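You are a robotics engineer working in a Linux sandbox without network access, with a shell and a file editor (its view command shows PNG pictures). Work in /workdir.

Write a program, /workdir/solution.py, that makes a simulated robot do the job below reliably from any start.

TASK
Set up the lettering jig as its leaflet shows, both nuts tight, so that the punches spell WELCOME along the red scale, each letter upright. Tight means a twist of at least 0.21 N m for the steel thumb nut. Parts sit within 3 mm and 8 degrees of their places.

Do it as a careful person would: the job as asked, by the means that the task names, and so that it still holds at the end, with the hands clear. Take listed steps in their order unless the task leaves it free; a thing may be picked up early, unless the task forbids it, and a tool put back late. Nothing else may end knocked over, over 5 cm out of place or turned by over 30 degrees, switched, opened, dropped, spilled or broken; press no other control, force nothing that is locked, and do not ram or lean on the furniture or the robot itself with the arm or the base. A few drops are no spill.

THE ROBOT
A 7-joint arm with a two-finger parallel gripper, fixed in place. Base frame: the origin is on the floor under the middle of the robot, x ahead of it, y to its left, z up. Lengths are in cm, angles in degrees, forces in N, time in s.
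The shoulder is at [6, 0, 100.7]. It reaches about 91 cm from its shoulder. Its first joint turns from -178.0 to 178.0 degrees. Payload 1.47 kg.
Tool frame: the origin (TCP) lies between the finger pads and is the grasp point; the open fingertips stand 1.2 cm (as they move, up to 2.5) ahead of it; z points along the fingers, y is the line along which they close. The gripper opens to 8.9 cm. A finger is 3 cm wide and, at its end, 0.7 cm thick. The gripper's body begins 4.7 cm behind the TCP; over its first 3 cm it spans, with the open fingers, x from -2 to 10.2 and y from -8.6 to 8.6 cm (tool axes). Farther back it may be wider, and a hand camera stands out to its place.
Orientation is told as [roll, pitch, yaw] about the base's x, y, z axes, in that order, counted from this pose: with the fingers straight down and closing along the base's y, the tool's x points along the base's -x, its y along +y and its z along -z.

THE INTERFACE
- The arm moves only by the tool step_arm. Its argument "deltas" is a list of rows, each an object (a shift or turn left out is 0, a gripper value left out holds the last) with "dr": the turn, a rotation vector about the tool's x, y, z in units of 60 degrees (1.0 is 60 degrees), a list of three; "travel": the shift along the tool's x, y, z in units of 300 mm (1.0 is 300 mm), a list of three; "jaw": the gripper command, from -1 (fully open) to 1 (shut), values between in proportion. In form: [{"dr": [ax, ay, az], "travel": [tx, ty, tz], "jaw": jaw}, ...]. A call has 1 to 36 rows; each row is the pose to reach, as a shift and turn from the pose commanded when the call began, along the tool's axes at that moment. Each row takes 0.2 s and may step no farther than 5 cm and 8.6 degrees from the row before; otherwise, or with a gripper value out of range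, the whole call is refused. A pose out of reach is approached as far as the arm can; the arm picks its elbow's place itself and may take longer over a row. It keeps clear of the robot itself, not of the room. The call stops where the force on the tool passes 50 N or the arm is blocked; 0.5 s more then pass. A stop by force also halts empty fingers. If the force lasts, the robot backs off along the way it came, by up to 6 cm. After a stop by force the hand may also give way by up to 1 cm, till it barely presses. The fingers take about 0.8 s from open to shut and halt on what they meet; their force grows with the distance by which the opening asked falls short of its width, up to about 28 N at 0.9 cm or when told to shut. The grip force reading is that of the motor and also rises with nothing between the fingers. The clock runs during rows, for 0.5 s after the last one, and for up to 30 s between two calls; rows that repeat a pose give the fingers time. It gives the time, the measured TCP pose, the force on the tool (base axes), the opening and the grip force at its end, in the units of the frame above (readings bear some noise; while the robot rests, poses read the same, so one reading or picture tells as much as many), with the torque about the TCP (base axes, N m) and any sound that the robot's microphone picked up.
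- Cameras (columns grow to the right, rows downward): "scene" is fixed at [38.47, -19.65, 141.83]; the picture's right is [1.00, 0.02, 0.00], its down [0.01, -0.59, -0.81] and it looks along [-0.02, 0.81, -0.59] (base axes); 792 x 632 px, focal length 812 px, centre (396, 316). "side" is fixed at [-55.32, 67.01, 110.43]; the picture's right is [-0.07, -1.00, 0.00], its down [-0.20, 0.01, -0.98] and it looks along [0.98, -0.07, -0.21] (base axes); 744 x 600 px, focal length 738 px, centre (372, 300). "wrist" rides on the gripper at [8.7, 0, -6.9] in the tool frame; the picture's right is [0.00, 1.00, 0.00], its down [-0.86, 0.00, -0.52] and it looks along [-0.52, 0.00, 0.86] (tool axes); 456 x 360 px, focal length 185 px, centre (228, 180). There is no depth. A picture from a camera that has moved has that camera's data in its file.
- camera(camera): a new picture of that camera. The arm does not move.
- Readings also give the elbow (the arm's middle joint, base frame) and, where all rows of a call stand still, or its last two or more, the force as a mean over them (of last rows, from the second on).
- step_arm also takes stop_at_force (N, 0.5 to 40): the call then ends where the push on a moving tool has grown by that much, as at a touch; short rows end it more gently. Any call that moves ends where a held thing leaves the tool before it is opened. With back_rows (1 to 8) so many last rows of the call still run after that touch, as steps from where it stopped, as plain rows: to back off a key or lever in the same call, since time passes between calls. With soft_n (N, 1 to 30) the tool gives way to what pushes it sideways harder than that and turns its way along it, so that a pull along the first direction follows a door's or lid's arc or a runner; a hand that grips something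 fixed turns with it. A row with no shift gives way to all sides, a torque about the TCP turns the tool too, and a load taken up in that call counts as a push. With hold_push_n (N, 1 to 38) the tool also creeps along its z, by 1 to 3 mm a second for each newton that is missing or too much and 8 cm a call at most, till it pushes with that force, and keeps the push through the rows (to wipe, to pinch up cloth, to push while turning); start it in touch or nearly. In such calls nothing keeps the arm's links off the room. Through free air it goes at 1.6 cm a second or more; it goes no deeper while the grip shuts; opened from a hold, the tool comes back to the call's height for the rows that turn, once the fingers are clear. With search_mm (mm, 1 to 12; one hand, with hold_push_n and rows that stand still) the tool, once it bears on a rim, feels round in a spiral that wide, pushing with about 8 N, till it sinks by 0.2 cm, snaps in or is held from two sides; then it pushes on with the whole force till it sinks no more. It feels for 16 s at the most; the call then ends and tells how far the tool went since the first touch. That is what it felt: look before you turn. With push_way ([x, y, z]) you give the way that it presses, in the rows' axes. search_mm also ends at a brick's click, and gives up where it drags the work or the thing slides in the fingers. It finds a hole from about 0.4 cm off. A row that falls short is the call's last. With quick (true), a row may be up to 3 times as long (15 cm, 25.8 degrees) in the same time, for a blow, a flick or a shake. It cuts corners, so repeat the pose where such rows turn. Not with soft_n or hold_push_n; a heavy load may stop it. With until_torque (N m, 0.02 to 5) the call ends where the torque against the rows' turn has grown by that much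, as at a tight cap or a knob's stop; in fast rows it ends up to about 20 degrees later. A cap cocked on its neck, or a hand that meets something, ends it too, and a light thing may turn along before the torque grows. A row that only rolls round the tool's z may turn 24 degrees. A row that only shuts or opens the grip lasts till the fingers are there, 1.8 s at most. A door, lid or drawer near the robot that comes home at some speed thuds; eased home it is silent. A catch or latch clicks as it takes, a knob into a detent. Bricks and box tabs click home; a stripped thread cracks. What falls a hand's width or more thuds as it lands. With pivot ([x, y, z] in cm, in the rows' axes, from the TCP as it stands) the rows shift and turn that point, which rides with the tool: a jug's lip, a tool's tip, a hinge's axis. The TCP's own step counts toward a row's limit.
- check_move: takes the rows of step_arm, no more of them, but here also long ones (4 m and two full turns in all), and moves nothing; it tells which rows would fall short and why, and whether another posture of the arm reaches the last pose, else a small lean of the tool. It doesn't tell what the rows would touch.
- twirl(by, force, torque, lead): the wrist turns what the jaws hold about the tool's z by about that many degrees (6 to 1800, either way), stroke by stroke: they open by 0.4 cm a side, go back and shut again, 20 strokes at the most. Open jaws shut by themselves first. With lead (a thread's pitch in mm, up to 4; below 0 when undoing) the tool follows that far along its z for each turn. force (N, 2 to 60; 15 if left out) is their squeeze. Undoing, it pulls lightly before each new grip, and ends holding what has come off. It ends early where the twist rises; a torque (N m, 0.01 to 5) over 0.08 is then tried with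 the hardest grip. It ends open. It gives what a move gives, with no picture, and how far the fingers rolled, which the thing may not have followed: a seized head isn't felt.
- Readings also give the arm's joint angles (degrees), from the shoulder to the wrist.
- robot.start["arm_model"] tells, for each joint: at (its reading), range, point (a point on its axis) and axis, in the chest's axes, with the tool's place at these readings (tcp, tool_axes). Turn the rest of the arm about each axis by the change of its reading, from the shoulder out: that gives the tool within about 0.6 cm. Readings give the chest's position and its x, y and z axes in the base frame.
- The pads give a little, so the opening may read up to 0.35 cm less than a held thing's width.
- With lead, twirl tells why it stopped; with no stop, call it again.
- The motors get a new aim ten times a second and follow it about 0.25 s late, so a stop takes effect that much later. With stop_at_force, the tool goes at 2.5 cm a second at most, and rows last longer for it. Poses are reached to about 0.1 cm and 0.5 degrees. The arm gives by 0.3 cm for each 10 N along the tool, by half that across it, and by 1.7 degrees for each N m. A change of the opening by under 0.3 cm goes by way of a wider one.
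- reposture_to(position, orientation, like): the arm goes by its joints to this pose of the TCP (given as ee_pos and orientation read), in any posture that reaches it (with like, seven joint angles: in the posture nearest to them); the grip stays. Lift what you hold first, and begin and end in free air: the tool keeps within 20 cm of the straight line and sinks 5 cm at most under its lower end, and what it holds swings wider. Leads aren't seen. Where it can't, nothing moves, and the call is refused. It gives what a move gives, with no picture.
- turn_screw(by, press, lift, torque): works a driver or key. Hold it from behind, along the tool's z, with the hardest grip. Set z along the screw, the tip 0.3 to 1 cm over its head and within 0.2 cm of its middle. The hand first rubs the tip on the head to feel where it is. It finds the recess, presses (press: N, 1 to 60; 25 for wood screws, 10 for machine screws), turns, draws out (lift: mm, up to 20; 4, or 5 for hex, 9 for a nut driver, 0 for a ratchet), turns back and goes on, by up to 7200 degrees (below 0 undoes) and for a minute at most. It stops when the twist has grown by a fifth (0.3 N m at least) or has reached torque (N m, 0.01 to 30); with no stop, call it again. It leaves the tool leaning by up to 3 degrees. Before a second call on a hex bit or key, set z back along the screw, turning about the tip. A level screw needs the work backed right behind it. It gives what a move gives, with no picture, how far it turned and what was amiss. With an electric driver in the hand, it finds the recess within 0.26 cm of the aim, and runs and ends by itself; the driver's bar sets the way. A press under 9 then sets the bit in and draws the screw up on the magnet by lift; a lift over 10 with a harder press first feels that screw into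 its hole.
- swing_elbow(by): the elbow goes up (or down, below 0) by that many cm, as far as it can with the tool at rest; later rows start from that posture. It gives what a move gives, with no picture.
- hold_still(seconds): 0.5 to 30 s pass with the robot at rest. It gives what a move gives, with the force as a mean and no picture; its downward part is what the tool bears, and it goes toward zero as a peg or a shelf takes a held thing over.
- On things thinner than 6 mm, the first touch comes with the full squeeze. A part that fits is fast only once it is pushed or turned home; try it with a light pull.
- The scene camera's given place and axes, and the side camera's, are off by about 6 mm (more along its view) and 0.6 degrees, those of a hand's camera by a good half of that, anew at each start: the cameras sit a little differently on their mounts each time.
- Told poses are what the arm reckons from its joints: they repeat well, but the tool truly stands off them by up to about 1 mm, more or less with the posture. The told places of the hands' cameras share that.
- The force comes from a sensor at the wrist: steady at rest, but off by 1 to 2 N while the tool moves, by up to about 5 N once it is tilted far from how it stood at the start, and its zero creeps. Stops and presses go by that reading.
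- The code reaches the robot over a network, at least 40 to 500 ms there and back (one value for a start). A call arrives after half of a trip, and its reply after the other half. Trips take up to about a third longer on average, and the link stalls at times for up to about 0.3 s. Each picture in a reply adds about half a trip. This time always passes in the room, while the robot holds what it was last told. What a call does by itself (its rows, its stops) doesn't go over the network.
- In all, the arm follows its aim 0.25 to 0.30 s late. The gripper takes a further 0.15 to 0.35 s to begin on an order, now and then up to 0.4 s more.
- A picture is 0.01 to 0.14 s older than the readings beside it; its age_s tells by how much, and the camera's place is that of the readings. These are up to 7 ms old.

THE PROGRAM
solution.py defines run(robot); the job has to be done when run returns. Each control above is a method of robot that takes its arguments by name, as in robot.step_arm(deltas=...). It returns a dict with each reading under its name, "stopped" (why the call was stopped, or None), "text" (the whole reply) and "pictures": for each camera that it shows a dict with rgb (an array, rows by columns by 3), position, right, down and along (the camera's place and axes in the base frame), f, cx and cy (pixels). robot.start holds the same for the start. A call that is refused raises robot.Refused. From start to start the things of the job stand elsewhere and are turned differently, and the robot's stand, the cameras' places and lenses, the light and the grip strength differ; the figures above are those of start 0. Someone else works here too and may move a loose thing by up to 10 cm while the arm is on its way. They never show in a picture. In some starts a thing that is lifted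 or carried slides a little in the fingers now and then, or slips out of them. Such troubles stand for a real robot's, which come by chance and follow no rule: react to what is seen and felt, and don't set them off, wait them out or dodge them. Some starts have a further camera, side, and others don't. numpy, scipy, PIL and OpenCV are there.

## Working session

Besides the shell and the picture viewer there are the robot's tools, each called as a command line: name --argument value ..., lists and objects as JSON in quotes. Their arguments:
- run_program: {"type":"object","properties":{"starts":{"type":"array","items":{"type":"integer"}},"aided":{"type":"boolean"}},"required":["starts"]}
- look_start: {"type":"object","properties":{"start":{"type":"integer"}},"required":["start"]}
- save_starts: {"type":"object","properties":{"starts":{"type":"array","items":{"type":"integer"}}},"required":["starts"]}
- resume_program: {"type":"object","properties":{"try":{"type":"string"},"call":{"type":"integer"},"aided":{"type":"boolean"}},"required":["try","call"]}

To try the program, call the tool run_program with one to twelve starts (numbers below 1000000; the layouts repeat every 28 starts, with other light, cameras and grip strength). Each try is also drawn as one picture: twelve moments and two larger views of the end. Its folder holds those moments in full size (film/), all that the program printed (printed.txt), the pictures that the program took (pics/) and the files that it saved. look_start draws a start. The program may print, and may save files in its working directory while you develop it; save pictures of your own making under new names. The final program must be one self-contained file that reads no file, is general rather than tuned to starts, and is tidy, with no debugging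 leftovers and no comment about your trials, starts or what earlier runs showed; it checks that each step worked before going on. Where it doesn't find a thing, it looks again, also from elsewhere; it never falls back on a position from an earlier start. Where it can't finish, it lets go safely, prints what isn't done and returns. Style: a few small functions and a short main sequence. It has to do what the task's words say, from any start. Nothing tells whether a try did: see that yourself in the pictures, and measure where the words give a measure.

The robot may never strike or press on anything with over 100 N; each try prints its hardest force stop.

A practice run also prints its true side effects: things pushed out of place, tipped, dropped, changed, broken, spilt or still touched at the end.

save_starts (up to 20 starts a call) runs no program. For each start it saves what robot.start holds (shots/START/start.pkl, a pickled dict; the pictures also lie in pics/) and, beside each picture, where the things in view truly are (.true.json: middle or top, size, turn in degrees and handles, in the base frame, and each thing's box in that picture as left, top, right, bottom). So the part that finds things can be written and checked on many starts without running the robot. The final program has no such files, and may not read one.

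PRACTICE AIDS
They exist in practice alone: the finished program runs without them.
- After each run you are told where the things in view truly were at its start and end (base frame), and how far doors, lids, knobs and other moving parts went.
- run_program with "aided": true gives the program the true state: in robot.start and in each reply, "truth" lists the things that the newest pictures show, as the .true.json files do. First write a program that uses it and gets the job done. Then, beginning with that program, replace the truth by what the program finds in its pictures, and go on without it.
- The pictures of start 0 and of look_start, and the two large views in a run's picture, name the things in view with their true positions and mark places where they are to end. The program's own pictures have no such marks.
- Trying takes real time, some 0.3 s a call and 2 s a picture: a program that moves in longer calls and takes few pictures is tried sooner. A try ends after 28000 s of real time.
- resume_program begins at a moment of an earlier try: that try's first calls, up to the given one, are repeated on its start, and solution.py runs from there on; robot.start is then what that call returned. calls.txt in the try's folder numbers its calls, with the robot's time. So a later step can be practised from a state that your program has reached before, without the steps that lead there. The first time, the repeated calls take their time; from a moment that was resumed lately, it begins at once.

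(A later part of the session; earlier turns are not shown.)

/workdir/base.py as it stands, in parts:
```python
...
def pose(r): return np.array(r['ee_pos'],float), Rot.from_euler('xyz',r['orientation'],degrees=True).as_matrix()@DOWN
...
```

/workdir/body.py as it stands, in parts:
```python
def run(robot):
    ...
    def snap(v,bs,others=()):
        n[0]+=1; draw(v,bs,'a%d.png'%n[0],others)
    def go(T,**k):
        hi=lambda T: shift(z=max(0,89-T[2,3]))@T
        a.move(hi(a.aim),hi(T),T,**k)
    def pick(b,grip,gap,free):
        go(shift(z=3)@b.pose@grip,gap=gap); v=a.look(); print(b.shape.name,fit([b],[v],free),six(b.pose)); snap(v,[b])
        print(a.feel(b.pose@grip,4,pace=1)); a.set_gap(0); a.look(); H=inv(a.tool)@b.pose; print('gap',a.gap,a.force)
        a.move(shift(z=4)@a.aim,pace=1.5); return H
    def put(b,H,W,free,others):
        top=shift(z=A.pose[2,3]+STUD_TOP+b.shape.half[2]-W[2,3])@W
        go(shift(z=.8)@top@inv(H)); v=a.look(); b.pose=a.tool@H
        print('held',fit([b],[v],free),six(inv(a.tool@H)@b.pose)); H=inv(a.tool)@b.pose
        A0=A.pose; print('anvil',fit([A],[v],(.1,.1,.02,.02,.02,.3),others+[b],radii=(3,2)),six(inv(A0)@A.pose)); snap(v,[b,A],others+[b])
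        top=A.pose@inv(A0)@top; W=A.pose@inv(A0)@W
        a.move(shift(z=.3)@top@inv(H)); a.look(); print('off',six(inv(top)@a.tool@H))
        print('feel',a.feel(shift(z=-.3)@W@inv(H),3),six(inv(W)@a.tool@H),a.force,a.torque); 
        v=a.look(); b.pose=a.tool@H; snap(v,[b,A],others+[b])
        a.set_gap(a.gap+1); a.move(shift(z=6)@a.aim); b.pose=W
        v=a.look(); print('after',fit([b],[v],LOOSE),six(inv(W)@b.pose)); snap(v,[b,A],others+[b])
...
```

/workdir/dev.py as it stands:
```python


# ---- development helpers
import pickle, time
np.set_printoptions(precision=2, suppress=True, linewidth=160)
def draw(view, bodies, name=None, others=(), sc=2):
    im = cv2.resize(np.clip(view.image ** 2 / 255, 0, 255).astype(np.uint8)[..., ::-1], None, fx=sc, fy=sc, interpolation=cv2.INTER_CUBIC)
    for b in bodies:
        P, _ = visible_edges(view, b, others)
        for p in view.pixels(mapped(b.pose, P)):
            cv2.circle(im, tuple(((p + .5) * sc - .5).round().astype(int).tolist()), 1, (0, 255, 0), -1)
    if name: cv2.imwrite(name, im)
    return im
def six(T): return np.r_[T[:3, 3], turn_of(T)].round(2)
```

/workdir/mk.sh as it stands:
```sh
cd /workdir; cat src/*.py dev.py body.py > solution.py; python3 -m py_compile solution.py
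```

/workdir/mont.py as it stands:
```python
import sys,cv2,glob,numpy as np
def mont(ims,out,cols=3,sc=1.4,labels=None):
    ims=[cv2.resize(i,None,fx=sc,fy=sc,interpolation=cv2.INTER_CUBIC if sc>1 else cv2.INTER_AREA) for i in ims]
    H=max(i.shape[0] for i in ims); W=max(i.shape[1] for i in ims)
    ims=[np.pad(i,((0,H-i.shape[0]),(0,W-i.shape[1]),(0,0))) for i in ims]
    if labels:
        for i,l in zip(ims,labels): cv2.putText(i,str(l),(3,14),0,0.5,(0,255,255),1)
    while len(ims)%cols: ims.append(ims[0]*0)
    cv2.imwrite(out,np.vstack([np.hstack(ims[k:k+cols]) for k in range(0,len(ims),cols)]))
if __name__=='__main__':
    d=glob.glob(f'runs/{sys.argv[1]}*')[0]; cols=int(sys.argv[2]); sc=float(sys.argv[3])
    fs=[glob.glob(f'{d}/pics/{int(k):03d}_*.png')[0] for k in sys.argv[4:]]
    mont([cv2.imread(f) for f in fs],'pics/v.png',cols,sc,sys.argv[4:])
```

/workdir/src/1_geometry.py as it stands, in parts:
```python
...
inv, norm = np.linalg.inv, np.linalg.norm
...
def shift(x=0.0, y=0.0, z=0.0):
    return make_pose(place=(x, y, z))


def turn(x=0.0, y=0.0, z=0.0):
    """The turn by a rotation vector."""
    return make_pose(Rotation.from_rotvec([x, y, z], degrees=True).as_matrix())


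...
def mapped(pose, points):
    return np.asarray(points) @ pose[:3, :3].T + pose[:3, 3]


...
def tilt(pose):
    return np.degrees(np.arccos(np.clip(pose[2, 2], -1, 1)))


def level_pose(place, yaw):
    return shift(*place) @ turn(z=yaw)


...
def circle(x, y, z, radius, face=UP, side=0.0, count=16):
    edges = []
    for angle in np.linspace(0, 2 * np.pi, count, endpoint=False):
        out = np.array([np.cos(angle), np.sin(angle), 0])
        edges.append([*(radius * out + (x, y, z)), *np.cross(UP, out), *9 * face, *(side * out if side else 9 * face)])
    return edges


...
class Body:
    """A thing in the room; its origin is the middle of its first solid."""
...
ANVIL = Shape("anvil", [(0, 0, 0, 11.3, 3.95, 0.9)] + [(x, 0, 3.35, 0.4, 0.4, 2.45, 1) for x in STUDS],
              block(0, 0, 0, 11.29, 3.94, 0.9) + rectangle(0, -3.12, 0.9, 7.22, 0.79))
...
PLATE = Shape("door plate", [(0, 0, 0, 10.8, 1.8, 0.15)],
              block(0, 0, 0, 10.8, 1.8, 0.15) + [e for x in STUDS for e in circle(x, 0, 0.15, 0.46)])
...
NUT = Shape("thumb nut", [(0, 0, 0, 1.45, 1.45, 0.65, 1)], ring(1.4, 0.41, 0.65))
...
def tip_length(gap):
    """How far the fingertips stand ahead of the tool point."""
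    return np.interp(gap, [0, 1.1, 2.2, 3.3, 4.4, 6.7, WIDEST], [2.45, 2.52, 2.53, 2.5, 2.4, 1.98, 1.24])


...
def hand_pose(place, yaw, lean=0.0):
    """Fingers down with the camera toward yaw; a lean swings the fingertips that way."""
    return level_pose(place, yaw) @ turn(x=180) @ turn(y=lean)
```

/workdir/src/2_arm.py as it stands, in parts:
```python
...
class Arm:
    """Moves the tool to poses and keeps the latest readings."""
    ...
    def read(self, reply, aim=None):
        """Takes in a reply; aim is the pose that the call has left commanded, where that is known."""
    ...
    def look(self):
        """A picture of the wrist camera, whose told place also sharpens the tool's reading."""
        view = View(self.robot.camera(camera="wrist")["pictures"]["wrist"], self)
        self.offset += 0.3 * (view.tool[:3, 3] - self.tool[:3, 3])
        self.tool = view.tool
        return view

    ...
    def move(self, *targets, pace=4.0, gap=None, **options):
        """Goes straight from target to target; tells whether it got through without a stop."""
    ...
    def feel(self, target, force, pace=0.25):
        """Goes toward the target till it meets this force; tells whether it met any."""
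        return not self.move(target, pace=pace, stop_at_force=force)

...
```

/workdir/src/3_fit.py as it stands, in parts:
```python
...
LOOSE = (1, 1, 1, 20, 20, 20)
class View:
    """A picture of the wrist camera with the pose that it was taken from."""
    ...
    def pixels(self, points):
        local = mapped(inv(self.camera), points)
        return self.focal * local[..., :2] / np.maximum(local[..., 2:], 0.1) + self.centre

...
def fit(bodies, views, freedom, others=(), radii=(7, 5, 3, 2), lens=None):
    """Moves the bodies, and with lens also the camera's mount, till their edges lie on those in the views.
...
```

View /workdir/pics/v.png

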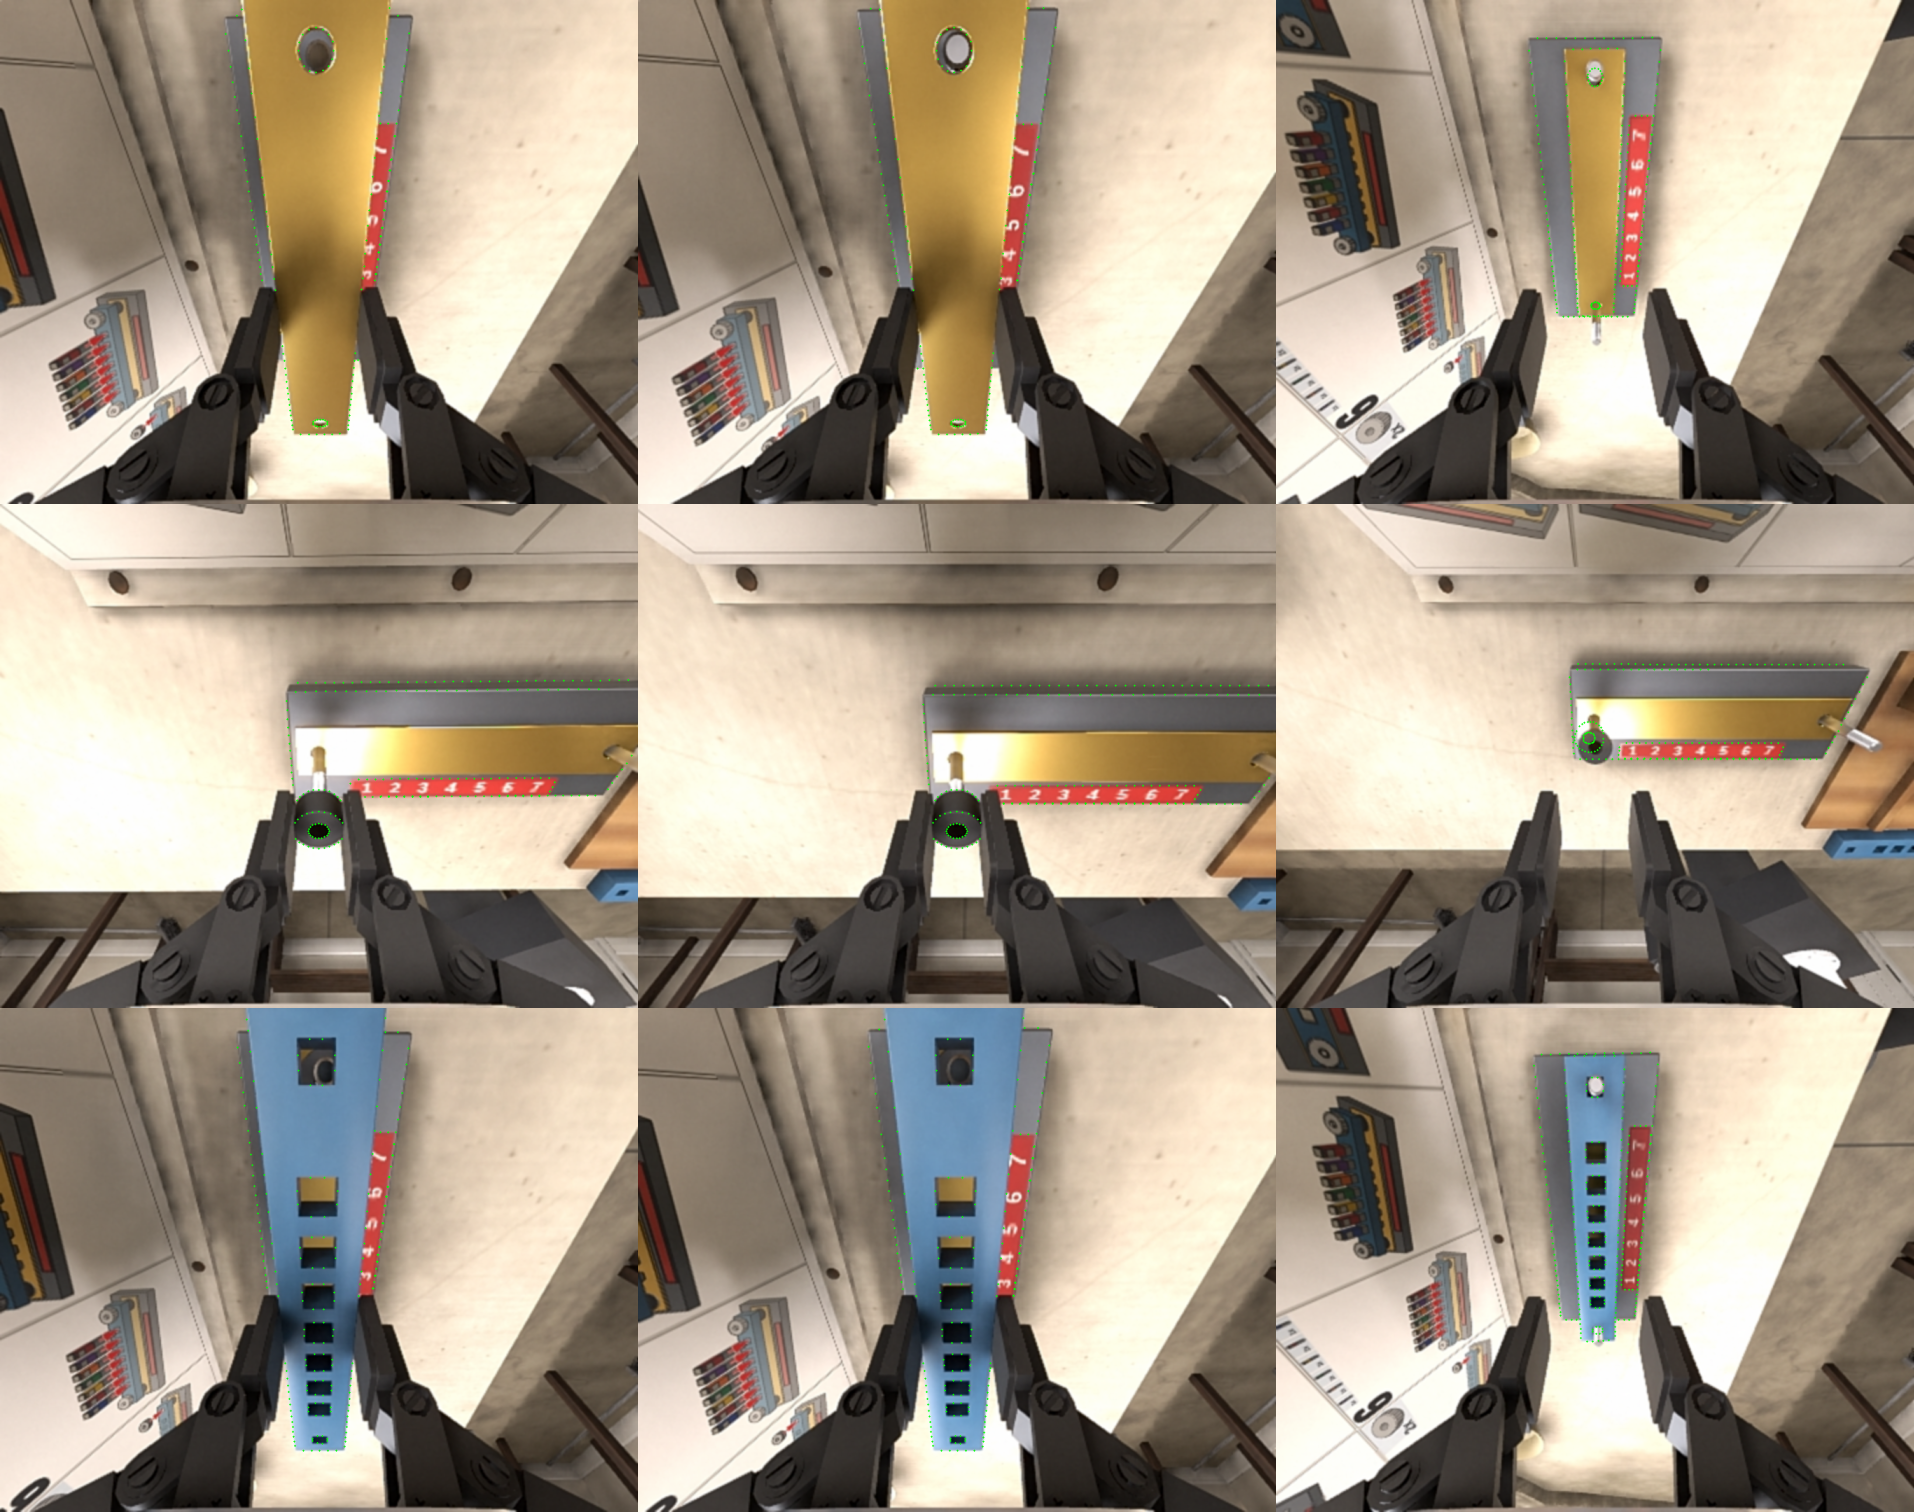

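```bash
cd /workdir && python3 - <<'EOF'
s=open('body.py').read()
s=s.replace("""print('feel',a.feel(shift(z=-.3)@W@inv(H),3),six(inv(W)@a.tool@H),a.force,a.torque); 
        v=a.look(); b.pose=a.tool@H; snap(v,[b,A],others+[b])
""","""for f in (3,7,10):
            print('feel',f,a.feel(shift(z=-.3)@W@inv(H),f),six(inv(W)@a.tool@H),a.force,a.torque)
            if (inv(W)@a.tool@H)[2,3]<.4: break
        v=a.look(); b.pose=a.tool@H; print('slid',fit([b],[v],free),six(inv(a.tool@H)@b.pose)); snap(v,[b,A],others+[b])
        if b.shape is NUT: return
""")
s+="""
    N=Body(NUT,level_pose((40.3,17.0,74.8),45))
    go(hand_pose(N.place+(0,0,7),45),gap=4.5); v1=a.look(); go(hand_pose(N.place+(0,0,7),-45)); v2=a.look()
    print('nut',fit([N],[v1,v2],LOOSE),six(N.pose),tilt(N.pose)); snap(v1,[N]); snap(v2,[N])
    H=pick(N,shift(0,0,-.3)@turn(x=180)@shift(0,0,-tip_length(2.9)),4.2,(.1,.1,.1,1,1,.02))
    put(N,H,A.pose@shift(9.4,0,4.85)@turn(z=90),(.3,.1,.3,1,10,.01),[P,G])
"""
open('body.py','w').write(s)
EOF
sh mk.sh
```

```text
(no output)
```

run_program --starts '[5]'

```text
start 5: the program ran to its end; ended at 155 s after 87 calls; force stops 0; side effects: jig nut1 is still touched; picture: runs/013_start5/film.png
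truly, at the start (base frame, cm): blank door plate middle [32.8, 30.0, 75.9], turned -45.0 degrees; blue guide bar middle [30.7, 24.7, 74.8], turned -43.0 degrees; black spacer middle [48.2, 19.7, 75.5], turned -171.0 degrees; black spacer middle [38.2, 33.5, 75.5], turned 170.0 degrees; green letter punch middle [38.7, 43.3, 78.4], turned -45.0 degrees; red letter punch middle [41.9, 40.2, 78.4], turned -45.0 degrees; red letter punch middle [45.0, 37.1, 78.4], turned -45.0 degrees; yellow letter punch middle [48.1, 33.9, 78.4], turned -45.0 degrees; purple letter punch middle [51.2, 30.8, 78.4], turned -45.0 degrees; orange letter punch middle [57.4, 24.6, 78.4], turned -45.0 degrees; blue letter punch middle [60.5, 21.5, 78.4], turned -45.0 degrees; steel thumb nut middle [43.9, 44.9, 74.7], turned -50.0 degrees; steel thumb nut middle [40.3, 17.0, 74.8], turned -111.0 degrees; jig anvil middle [21.2, 57.3, 77.3], turned -45.0 degrees; white letter punch middle [35.6, 46.4, 78.4], turned -45.0 degrees; jig leaflet middle [34.6, 71.4, 87.9], turned -45.0 degrees
truly, at the end (base frame, cm): blank door plate middle [21.4, 57.1, 78.5], turned -46.0 degrees; blue guide bar middle [21.4, 57.3, 81.7], turned -46.0 degrees; black spacer middle [15.1, 63.7, 81.6], turned -169.0 degrees; black spacer middle [27.9, 50.6, 77.3], turned 168.0 degrees; green letter punch middle [38.7, 43.3, 78.4], turned -45.0 degrees; red letter punch middle [41.9, 40.2, 78.4], turned -45.0 degrees; red letter punch middle [45.0, 37.1, 78.4], turned -45.0 degrees; yellow letter punch middle [48.1, 33.9, 78.4], turned -45.0 degrees; purple letter punch middle [51.2, 30.8, 78.4], turned -45.0 degrees; orange letter punch middle [57.4, 24.6, 78.4], turned -45.0 degrees; blue letter punch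 middle [60.5, 21.5, 78.4], turned -45.0 degrees; steel thumb nut middle [43.9, 44.9, 74.7], turned -50.0 degrees; steel thumb nut middle [28.2, 50.9, 81.8], turned -113.0 degrees; white letter punch middle [35.6, 46.4, 78.4], turned -45.0 degrees; jig anvil middle [21.2, 57.3, 77.3], turned -45.0 degrees; jig leaflet middle [34.6, 71.4, 87.9], turned -45.0 degrees
 -0.16] [ 0.4 -0.5  0.3] [ 0.05  0.09 -0.01]
slid [0.9] [ 0.01  0.   -0.    0.32  0.06 -0.01]
after [0.78] [  0.14   0.05   3.04 -14.66   6.21   0.22]
spacer [1.] [48.12 19.74 75.5  -0.    0.   45.  ]
False
gap 2.16 [ 0.2 -0.2  0.3]
held [0.94] [-0.03 -0.02 -0.03 -0.05 -0.12 -0.  ]
anvil [0.96] [-0.01 -0.05 -0.   -0.    0.    0.08]
off [0.   0.02 0.43 0.04 0.23 0.1 ]
feel 3 True [0.03 0.03 5.   0.06 0.24 0.1 ] [ 0.3 -0.2  0.8] [0.02 0.01 0.  ]
feel 7 True [-0.04 -0.02  5.02  0.06  0.24  0.1 ] [ 0.5 -0.6  1. ] [0.02 0.03 0.  ]
feel 10 True [0.01 0.   4.99 0.06 0.24 0.2 ] [ 0.3 -0.1  0.8] [-0.02  0.01  0.  ]
slid [0.92] [-0.05 -0.01 -0.02 -0.01 -0.04 -0.  ]
after [0.44] [ -0.67   0.32   0.2  -11.37  29.43   6.42]
spacer [1.] [38.17 33.53 75.5  -0.    0.   45.  ]
False
gap 2.16 [0.4 0.  0.3]
held [0.96] [-0.05  0.01 -0.03  0.03 -0.02 -0.  ]
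anvil [0.97] [ 0.02 -0.02 -0.   -0.    0.    0.19]
off [-0.01  0.04  0.31  0.22 -0.2   0.03]
feel 3 True [-0.05 -0.04  0.55 -0.16  0.19  0.07] [ 0.  -0.4  1.1] [-0.02  0.01  0.  ]
feel 7 True [-0.04 -0.04  0.55 -0.16  0.09  0.07] [ 0.2 -0.8  1.5] [0.05 0.04 0.  ]
feel 10 True [-0.03 -0.02  0.55 -0.06  0.09  0.07] [ 0.3 -0.7  0.9] [0.01 0.07 0.  ]
slid [0.79] [-0.02 -0.02 -0.01  0.06 -0.25 -0.  ]
after [0.53] [ 0.47 -0.13  0.89 -7.49 18.71  0.11]
guide bar [0.94] [ 30.68  24.76  74.8    0.     0.   -43.51]
True
gap 3.21 [0.  0.5 1.9]
held [0.93] [-0.03  0.04 -0.01 -0.05  4.27  0.03]
anvil [0.91] [-0.02  0.1  -0.01 -0.   -0.   -0.23]
off [ 0.04  0.11  0.92  0.01 -0.03 -0.09]
feel 3 True [ 0.07  0.1   4.12  0.11  0.02 -0.23] [ 0.8 -0.5 -0.5] [0.09 0.16 0.  ]
feel 7 True [ 0.07  0.07  4.13  0.11  0.02 -0.23] [ 0.3 -0.3 -1.2] [0.06 0.07 0.01]
feel 10 True [ 0.01  0.1   4.17 -0.19 -0.18 -0.15] [ 0.5 -0.2 -0.7] [ 0.09  0.12 -0.01]
slid [0.84] [-0.02 -0.   -0.17 -0.37  3.84 -0.01]
after [0.43] [  0.25  -0.26   1.08 -15.63  -5.3   -0.42]
nut [0.82] [40.33 16.99 74.86  1.72 -9.22 46.11] 9.127471293063756
thumb nut [0.78] [40.31 16.97 74.84  1.74 -9.36 46.11]
True
gap 2.65 [-0.1  0.   2.5]
held [0.51] [-0.39  0.01 -0.3   0.12  2.25 -0.  ]
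anvil [0.91] [ 0.01 -0.1   0.   -0.    0.    0.12]
off [ 0.05 -0.01  0.35  0.13 -0.28 -0.19]
feel 3 True [ 0.05 -0.01  1.8   0.1  -0.25 -0.21] [ 0.5 -0.5  1.3] [-0.03  0.06  0.01]
feel 7 True [ 0.05 -0.02  1.8   0.1  -0.25 -0.21] [0.4 0.  0.8] [-0.03  0.03  0.01]
feel 10 True [ 0.04 -0.04  1.78  0.   -0.25 -0.02] [ 0.5 -0.3  1.1] [-0.05  0.06  0.01]
slid [0.64] [-0.06 -0.   -0.13  0.05 -2.68  0.  ]
```

```bash
cd /workdir && cat runs/013_start5/printed.txt; tail -22 runs/013_start5/calls.txt
```

```text
door plate [0.97] [ 32.8   30.03  75.95   0.     0.   -45.08]
False
gap 3.59 [0.4 0.3 0.5]
held [0.86] [ 0.03 -0.   -0.04  0.61  0.13  0.15]
anvil [0.87] [-0.    0.04 -0.01 -0.    0.   -0.2 ]
off [-0.    0.02  0.29 -0.1   0.01 -0.19]
feel 3 True [-0.01  0.01  4.86 -0.15  0.11 -0.16] [ 0.4 -0.2 -1.3] [0.03 0.06 0.  ]
feel 7 True [-0.03  0.05  4.82 -0.05  0.31 -0.16] [ 0.6 -0.8  0.9] [0.14 0.23 0.04]
feel 10 True [-0.03  0.07  4.82  0.05  0.31 -0.16] [ 0.4 -0.5  0.3] [ 0.05  0.09 -0.01]
slid [0.9] [ 0.01  0.   -0.    0.32  0.06 -0.01]
after [0.78] [  0.14   0.05   3.04 -14.66   6.21   0.22]
spacer [1.] [48.12 19.74 75.5  -0.    0.   45.  ]
False
gap 2.16 [ 0.2 -0.2  0.3]
held [0.94] [-0.03 -0.02 -0.03 -0.05 -0.12 -0.  ]
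anvil [0.96] [-0.01 -0.05 -0.   -0.    0.    0.08]
off [0.   0.02 0.43 0.04 0.23 0.1 ]
feel 3 True [0.03 0.03 5.   0.06 0.24 0.1 ] [ 0.3 -0.2  0.8] [0.02 0.01 0.  ]
feel 7 True [-0.04 -0.02  5.02  0.06  0.24  0.1 ] [ 0.5 -0.6  1. ] [0.02 0.03 0.  ]
feel 10 True [0.01 0.   4.99 0.06 0.24 0.2 ] [ 0.3 -0.1  0.8] [-0.02  0.01  0.  ]
slid [0.92] [-0.05 -0.01 -0.02 -0.01 -0.04 -0.  ]
after [0.44] [ -0.67   0.32   0.2  -11.37  29.43   6.42]
spacer [1.] [38.17 33.53 75.5  -0.    0.   45.  ]
False
gap 2.16 [0.4 0.  0.3]
held [0.96] [-0.05  0.01 -0.03  0.03 -0.02 -0.  ]
anvil [0.97] [ 0.02 -0.02 -0.   -0.    0.    0.19]
off [-0.01  0.04  0.31  0.22 -0.2   0.03]
feel 3 True [-0.05 -0.04  0.55 -0.16  0.19  0.07] [ 0.  -0.4  1.1] [-0.02  0.01  0.  ]
feel 7 True [-0.04 -0.04  0.55 -0.16  0.09  0.07] [ 0.2 -0.8  1.5] [0.05 0.04 0.  ]
feel 10 True [-0.03 -0.02  0.55 -0.06  0.09  0.07] [ 0.3 -0.7  0.9] [0.01 0.07 0.  ]
slid [0.79] [-0.02 -0.02 -0.01  0.06 -0.25 -0.  ]
after [0.53] [ 0.47 -0.13  0.89 -7.49 18.71  0.11]
guide bar [0.94] [ 30.68  24.76  74.8    0.     0.   -43.51]
True
gap 3.21 [0.  0.5 1.9]
held [0.93] [-0.03  0.04 -0.01 -0.05  4.27  0.03]
anvil [0.91] [-0.02  0.1  -0.01 -0.   -0.   -0.23]
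off [ 0.04  0.11  0.92  0.01 -0.03 -0.09]
feel 3 True [ 0.07  0.1   4.12  0.11  0.02 -0.23] [ 0.8 -0.5 -0.5] [0.09 0.16 0.  ]
feel 7 True [ 0.07  0.07  4.13  0.11  0.02 -0.23] [ 0.3 -0.3 -1.2] [0.06 0.07 0.01]
feel 10 True [ 0.01  0.1   4.17 -0.19 -0.18 -0.15] [ 0.5 -0.2 -0.7] [ 0.09  0.12 -0.01]
slid [0.84] [-0.02 -0.   -0.17 -0.37  3.84 -0.01]
after [0.43] [  0.25  -0.26   1.08 -15.63  -5.3   -0.42]
nut [0.82] [40.33 16.99 74.86  1.72 -9.22 46.11] 9.127471293063756
thumb nut [0.78] [40.31 16.97 74.84  1.74 -9.36 46.11]
True
gap 2.65 [-0.1  0.   2.5]
held [0.51] [-0.39  0.01 -0.3   0.12  2.25 -0.  ]
anvil [0.91] [ 0.01 -0.1   0.   -0.    0.    0.12]
off [ 0.05 -0.01  0.35  0.13 -0.28 -0.19]
feel 3 True [ 0.05 -0.01  1.8   0.1  -0.25 -0.21] [ 0.5 -0.5  1.3] [-0.03  0.06  0.01]
feel 7 True [ 0.05 -0.02  1.8   0.1  -0.25 -0.21] [0.4 0.  0.8] [-0.03  0.03  0.01]
feel 10 True [ 0.04 -0.04  1.78  0.   -0.25 -0.02] [ 0.5 -0.3  1.1] [-0.05  0.06  0.01]
slid [0.64] [-0.06 -0.   -0.13  0.05 -2.68  0.  ]
66 115.4 s camera
67 117.5 s step_arm
68 119.1 s step_arm
69 119.6 s camera
70 124.1 s step_arm
71 124.6 s camera
72 129.3 s step_arm
73 129.7 s camera
74 134.6 s step_arm
75 135.1 s camera
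76 137.9 s step_arm
77 139.9 s step_arm
78 140.4 s camera
79 142.2 s step_arm
80 146.1 s step_arm
81 146.5 s camera
82 148.0 s step_arm
83 148.5 s camera
84 150.3 s step_arm
85 152.0 s step_arm
86 153.9 s step_arm
87 154.4 s camera
```

```bash
cd /workdir && python3 -c "
from mont import *
mont([cv2.imread('runs/013_start5/a%d.png'%k) for k in (2,3,4,6,7,8)],'pics/v.png',3,0.7)"; head -24 runs/013_start5/calls.txt; ls runs/013_start5/pics | head -20
```

```text
1 4.7 s reposture_to
2 7.8 s step_arm
3 8.2 s camera
4 10.7 s step_arm
5 12.5 s step_arm
6 13.0 s camera
7 14.9 s step_arm
8 18.4 s step_arm
9 18.9 s camera
10 20.4 s step_arm
11 20.8 s camera
12 22.8 s step_arm
13 24.5 s step_arm
14 26.3 s step_arm
15 26.8 s camera
16 28.9 s step_arm
17 30.4 s step_arm
18 30.8 s camera
19 36.2 s step_arm
20 36.6 s camera
21 39.2 s step_arm
22 41.2 s step_arm
23 41.7 s camera
24 43.5 s step_arm
000_scene.json
000_scene.png
000_side.json
000_side.png
000_wrist.json
000_wrist.png
004_wrist.json
004_wrist.png
007_wrist.json
007_wrist.png
012_wrist.json
012_wrist.png
014_wrist.json
014_wrist.png
019_wrist.json
019_wrist.png
023_wrist.json
023_wrist.png
026_wrist.json
026_wrist.png
```

View /workdir/pics/v.png

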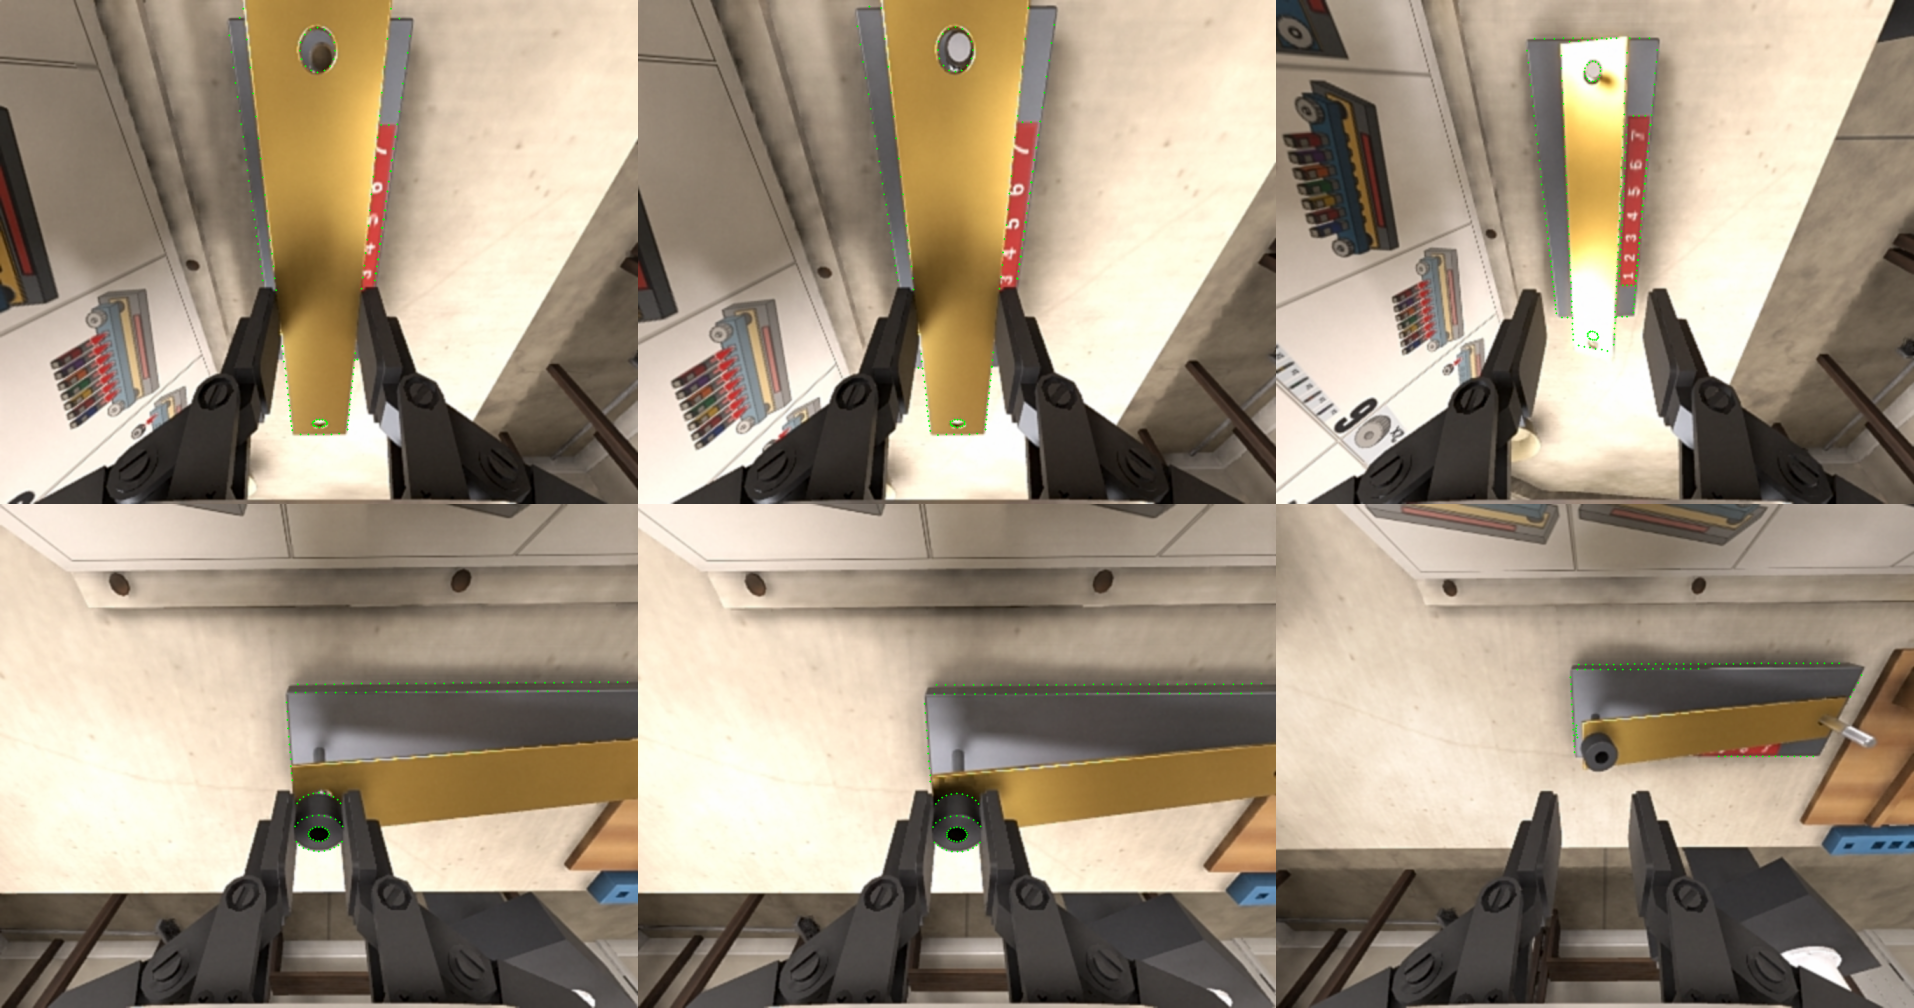

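```bash
cd /workdir && cat > lib.py <<'EOF'
import glob, json, os
exec(''.join(open(f).read() for f in sorted(glob.glob('/workdir/src/*.py'))) + open('/workdir/dev.py').read())
from mont import mont
class FakeArm:
    def __init__(s, lens=np.eye(4), gap=8.88): s.lens_error=lens; s.gap=gap
def picture(path):
    j=json.load(open(path.replace('.png','.json'))); j['rgb']=cv2.imread(path)[...,::-1]; return j
EOF
cat runs/013_start5/pics/019_wrist.json; python3 - <<'EOF'
from lib import *
a=FakeArm(shift(.039,-.184,.678)@turn(-.112,-.081,.264),3.6)
A=Body(ANVIL,level_pose((21.245,57.343,74.9),-45.08))
ims=[]
for f,x in (('013_start5/pics/012',9.4),('013_start5/pics/019',9.4),('013_start5/pics/019',-9.4),('012_start5/pics/021',9.4),('012_start5/pics/021',-9.4),('012_start5/pics/040',9.4)):
    fs=sorted(glob.glob('runs/'+f[:-3]+'*_wrist.png')); p=[q for q in fs if int(os.path.basename(q)[:3])>=int(f[-3:])][0]
    P=picture(p); v=View(P,a)
    c=v.pixels(mapped(A.pose,[(x,0,5.8)]))[0].round().astype(int); r=24; sc=12
    im=np.pad(P['rgb'],((r,r),(r,r),(0,0)))[c[1]:c[1]+2*r,c[0]:c[0]+2*r,::-1]; im=cv2.resize(im,None,fx=sc,fy=sc,interpolation=cv2.INTER_CUBIC)
    for z,rr,col in ((5.8,.32,(0,255,0)),(.9,.4,(0,0,255))):
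        for q in v.pixels(mapped(A.pose,np.array(circle(x,0,z,rr))[:,:3])): cv2.circle(im,tuple((((q-c+r)+.5)*sc).astype(int).tolist()),2,col,-1)
    ims.append(im); print(p)
mont(ims,'pics/v.png',3,1.0)
EOF
```

```text
{"position": [27.4, 51.43, 90.04], "right": [-0.7119, -0.7022, 0.0102], "down": [-0.5968, 0.6127, 0.5181], "along": [-0.3701, 0.3628, -0.8553], "f": 184.7, "cx": 228.0, "cy": 180.0, "age_s": 0.104}runs/013_start5/pics/012_wrist.png
runs/013_start5/pics/019_wrist.png
runs/013_start5/pics/019_wrist.pngTraceback (most recent call last):
  File "<stdin>", line 9, in <module>
cv2.error: OpenCV(4.12.0) /io/opencv/modules/imgproc/src/resize.cpp:4208: error: (-215:Assertion failed) !ssize.empty() in function 'resize'
```

View /workdir/pics/v.png

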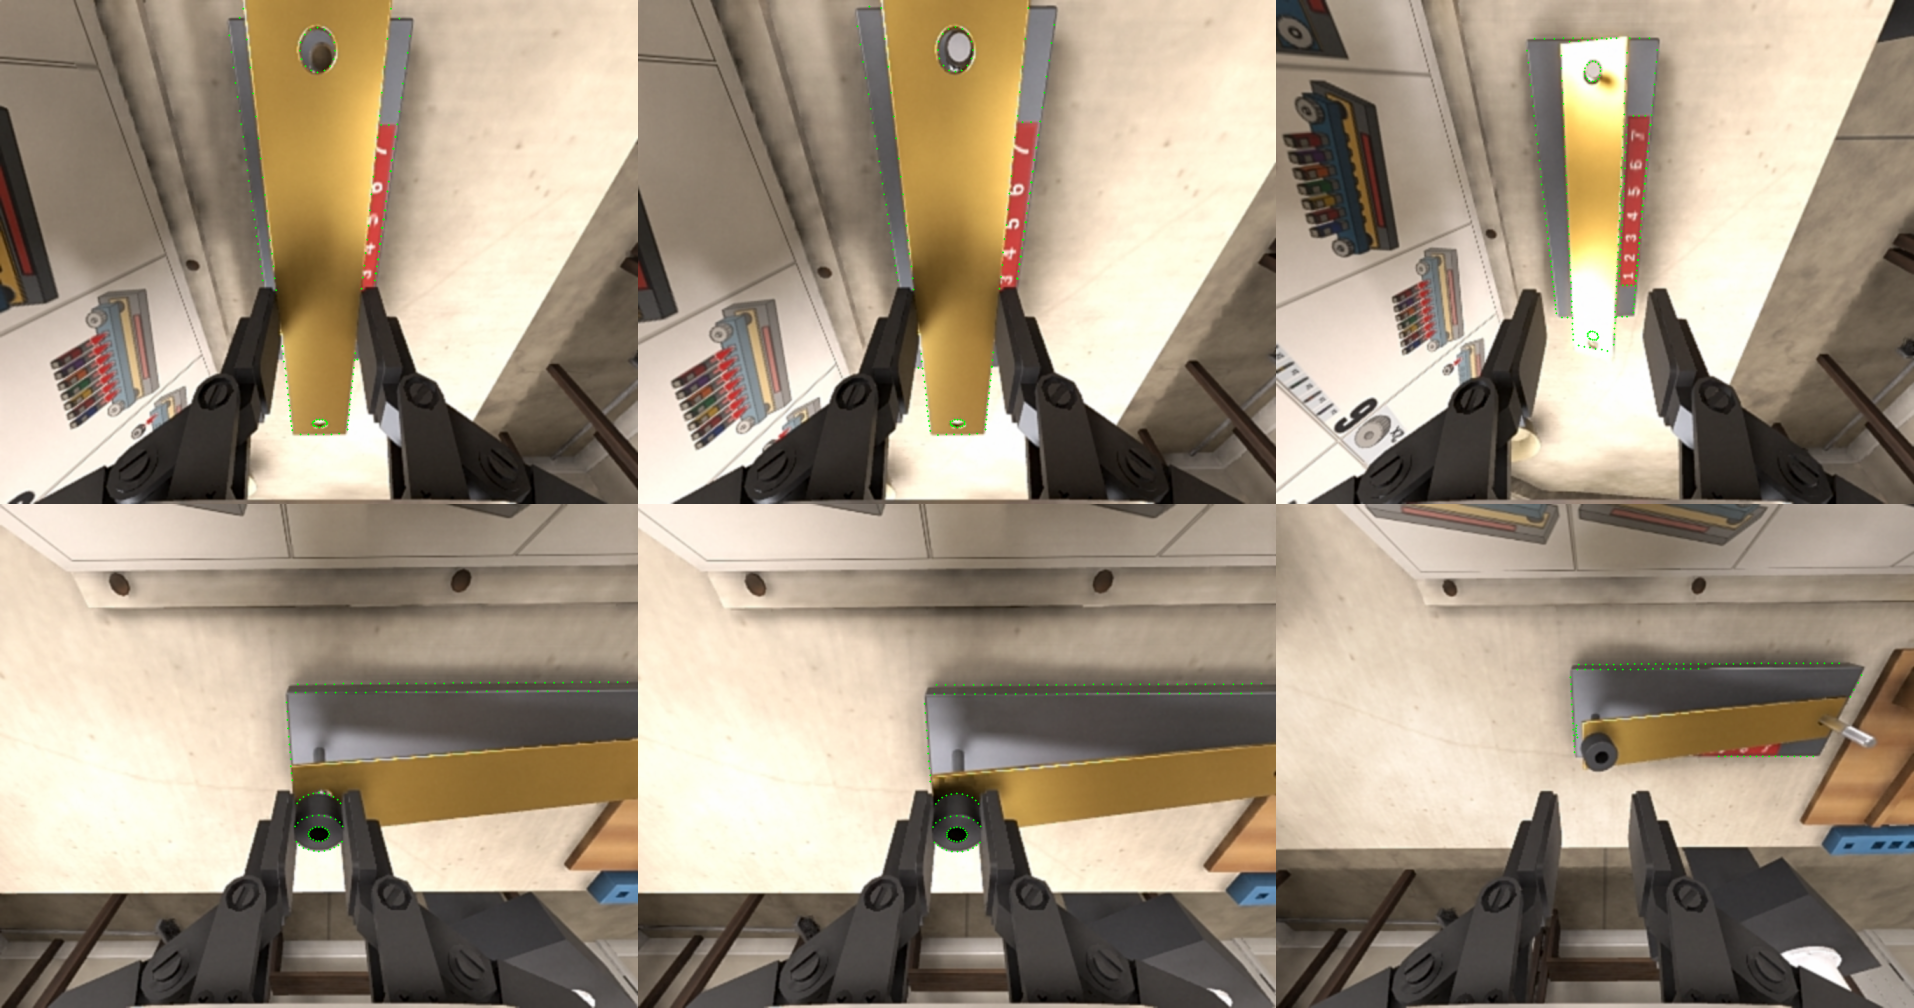

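```bash
cd /workdir && ls runs/012_start5/pics/*.png | xargs -n1 basename | tr '\n' ' '; python3 - <<'EOF'
from lib import *
a=FakeArm(shift(.039,-.184,.678)@turn(-.112,-.081,.264),3.6)
A=Body(ANVIL,level_pose((21.245,57.343,74.9),-45.08))
ims=[]
f12=sorted(glob.glob('runs/012_start5/pics/*_wrist.png')); f13=sorted(glob.glob('runs/013_start5/pics/*_wrist.png'))
for p,x in ((f13[3],9.4),(f13[5],9.4),(f13[5],-9.4),(f12[6],9.4),(f12[6],-9.4),(f12[12],9.4)):
    P=picture(p); v=View(P,a)
    c=v.pixels(mapped(A.pose,[(x,0,5.8)]))[0].round().astype(int); r=24; sc=12; print(p,c)
    im=np.pad(P['rgb'],((r,r),(r,r),(0,0)))[c[1]:c[1]+2*r,c[0]:c[0]+2*r,::-1]; im=cv2.resize(im,None,fx=sc,fy=sc,interpolation=cv2.INTER_CUBIC)
    for z,rr,col in ((5.8,.32,(0,255,0)),(.9,.4,(0,0,255))):
        for q in v.pixels(mapped(A.pose,np.array(circle(x,0,z,rr))[:,:3])): cv2.circle(im,tuple((((q-c+r)+.5)*sc).astype(int).tolist()),2,col,-1)
    ims.append(im)
mont(ims,'pics/v.png',3,1.0)
EOF
```

```text
000_scene.png 000_side.png 000_wrist.png 004_wrist.png 007_wrist.png 012_wrist.png 014_wrist.png 016_wrist.png 020_wrist.png 023_wrist.png 027_wrist.png 031_wrist.png 033_wrist.png 035_wrist.png 039_wrist.png 042_wrist.png 046_wrist.png 050_wrist.png 052_wrist.png 054_wrist.png 058_wrist.png 061_wrist.png 064_wrist.png 069_wrist.png 071_wrist.png 073_wrist.png 077_wrist.png runs/013_start5/pics/012_wrist.png [228  42]
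runs/013_start5/pics/019_wrist.png [228  34]
runs/013_start5/pics/019_wrist.png [230 298]
runs/012_start5/pics/020_wrist.png [227  50]
runs/012_start5/pics/020_wrist.png [228 245]
runs/012_start5/pics/039_wrist.png [429 173]
```

View /workdir/pics/v.png

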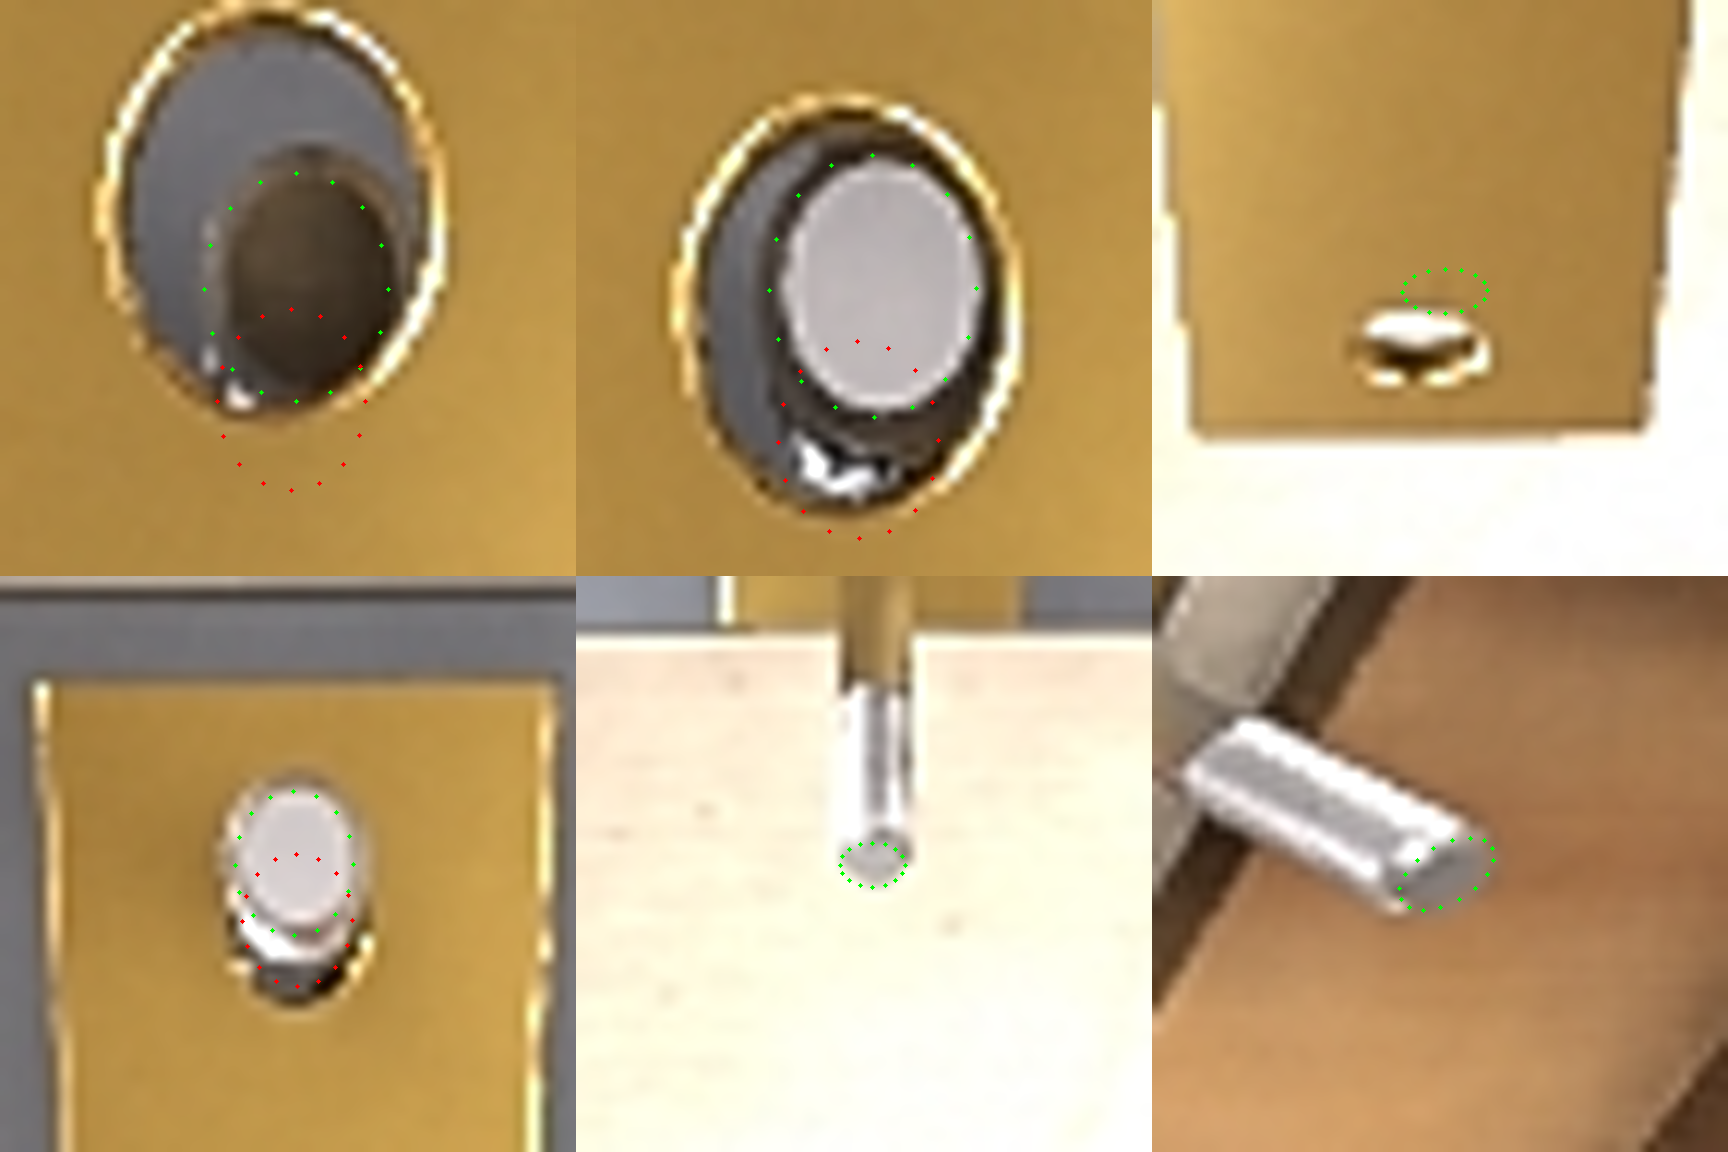

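```bash
cd /workdir && cp body.py body_insert.py && cat > body.py <<'EOF'
def run(robot):
    a=Arm(robot)
    A=Body(ANVIL,level_pose((21.245,57.343,74.9),-45.08))
    a.lens_error=shift(.039,-.184,.678)@turn(-.112,-.081,.264)
    grip=shift(0,0,-.25)@turn(x=180)@shift(0,0,-tip_length(3.6))
    v=a.look(); P=Body(PLATE,a.tool@inv(grip)); print(fit([P],[v],(.5,.3,.3,3,3,3))); H=inv(a.tool)@P.pose
    W=A.pose@shift(0,0,1.05); top=shift(z=4.8)@W
    def rep(tag):
        v=a.look(); P.pose=a.tool@H; s=fit([P],[v],(.5,.3,.3,3,3,3)); print(tag,'pose',six(inv(W)@P.pose),'slid',six(inv(a.tool@H)@P.pose),s,a.force,a.torque)
    for err in (shift(0,.1,0),shift(.12,-.1,0)@turn(z=.5),shift(-.1,0,0)@turn(z=-.6),shift(0,0,0)):
        a.move(shift(z=1)@top@inv(H)); v=a.look(); P.pose=a.tool@H; fit([P],[v],(.5,.3,.3,3,3,3)); H=inv(a.tool)@P.pose
        a.move(shift(z=.3)@top@err@inv(H)); rep('above')
        for k in range(2):
            a.read(robot.step_arm(deltas=[{}]*3,hold_push_n=6,search_mm=3)); print(a.text); rep('search')
            if (a.tool@H)[2,3]<top[2,3]-1: break
        a.move(shift(z=top[2,3]+1-(a.tool@H)[2,3])@a.aim,pace=.5,stop_at_force=10); print('up',a.stopped)
EOF
sh mk.sh
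```

```text
(no output)
```

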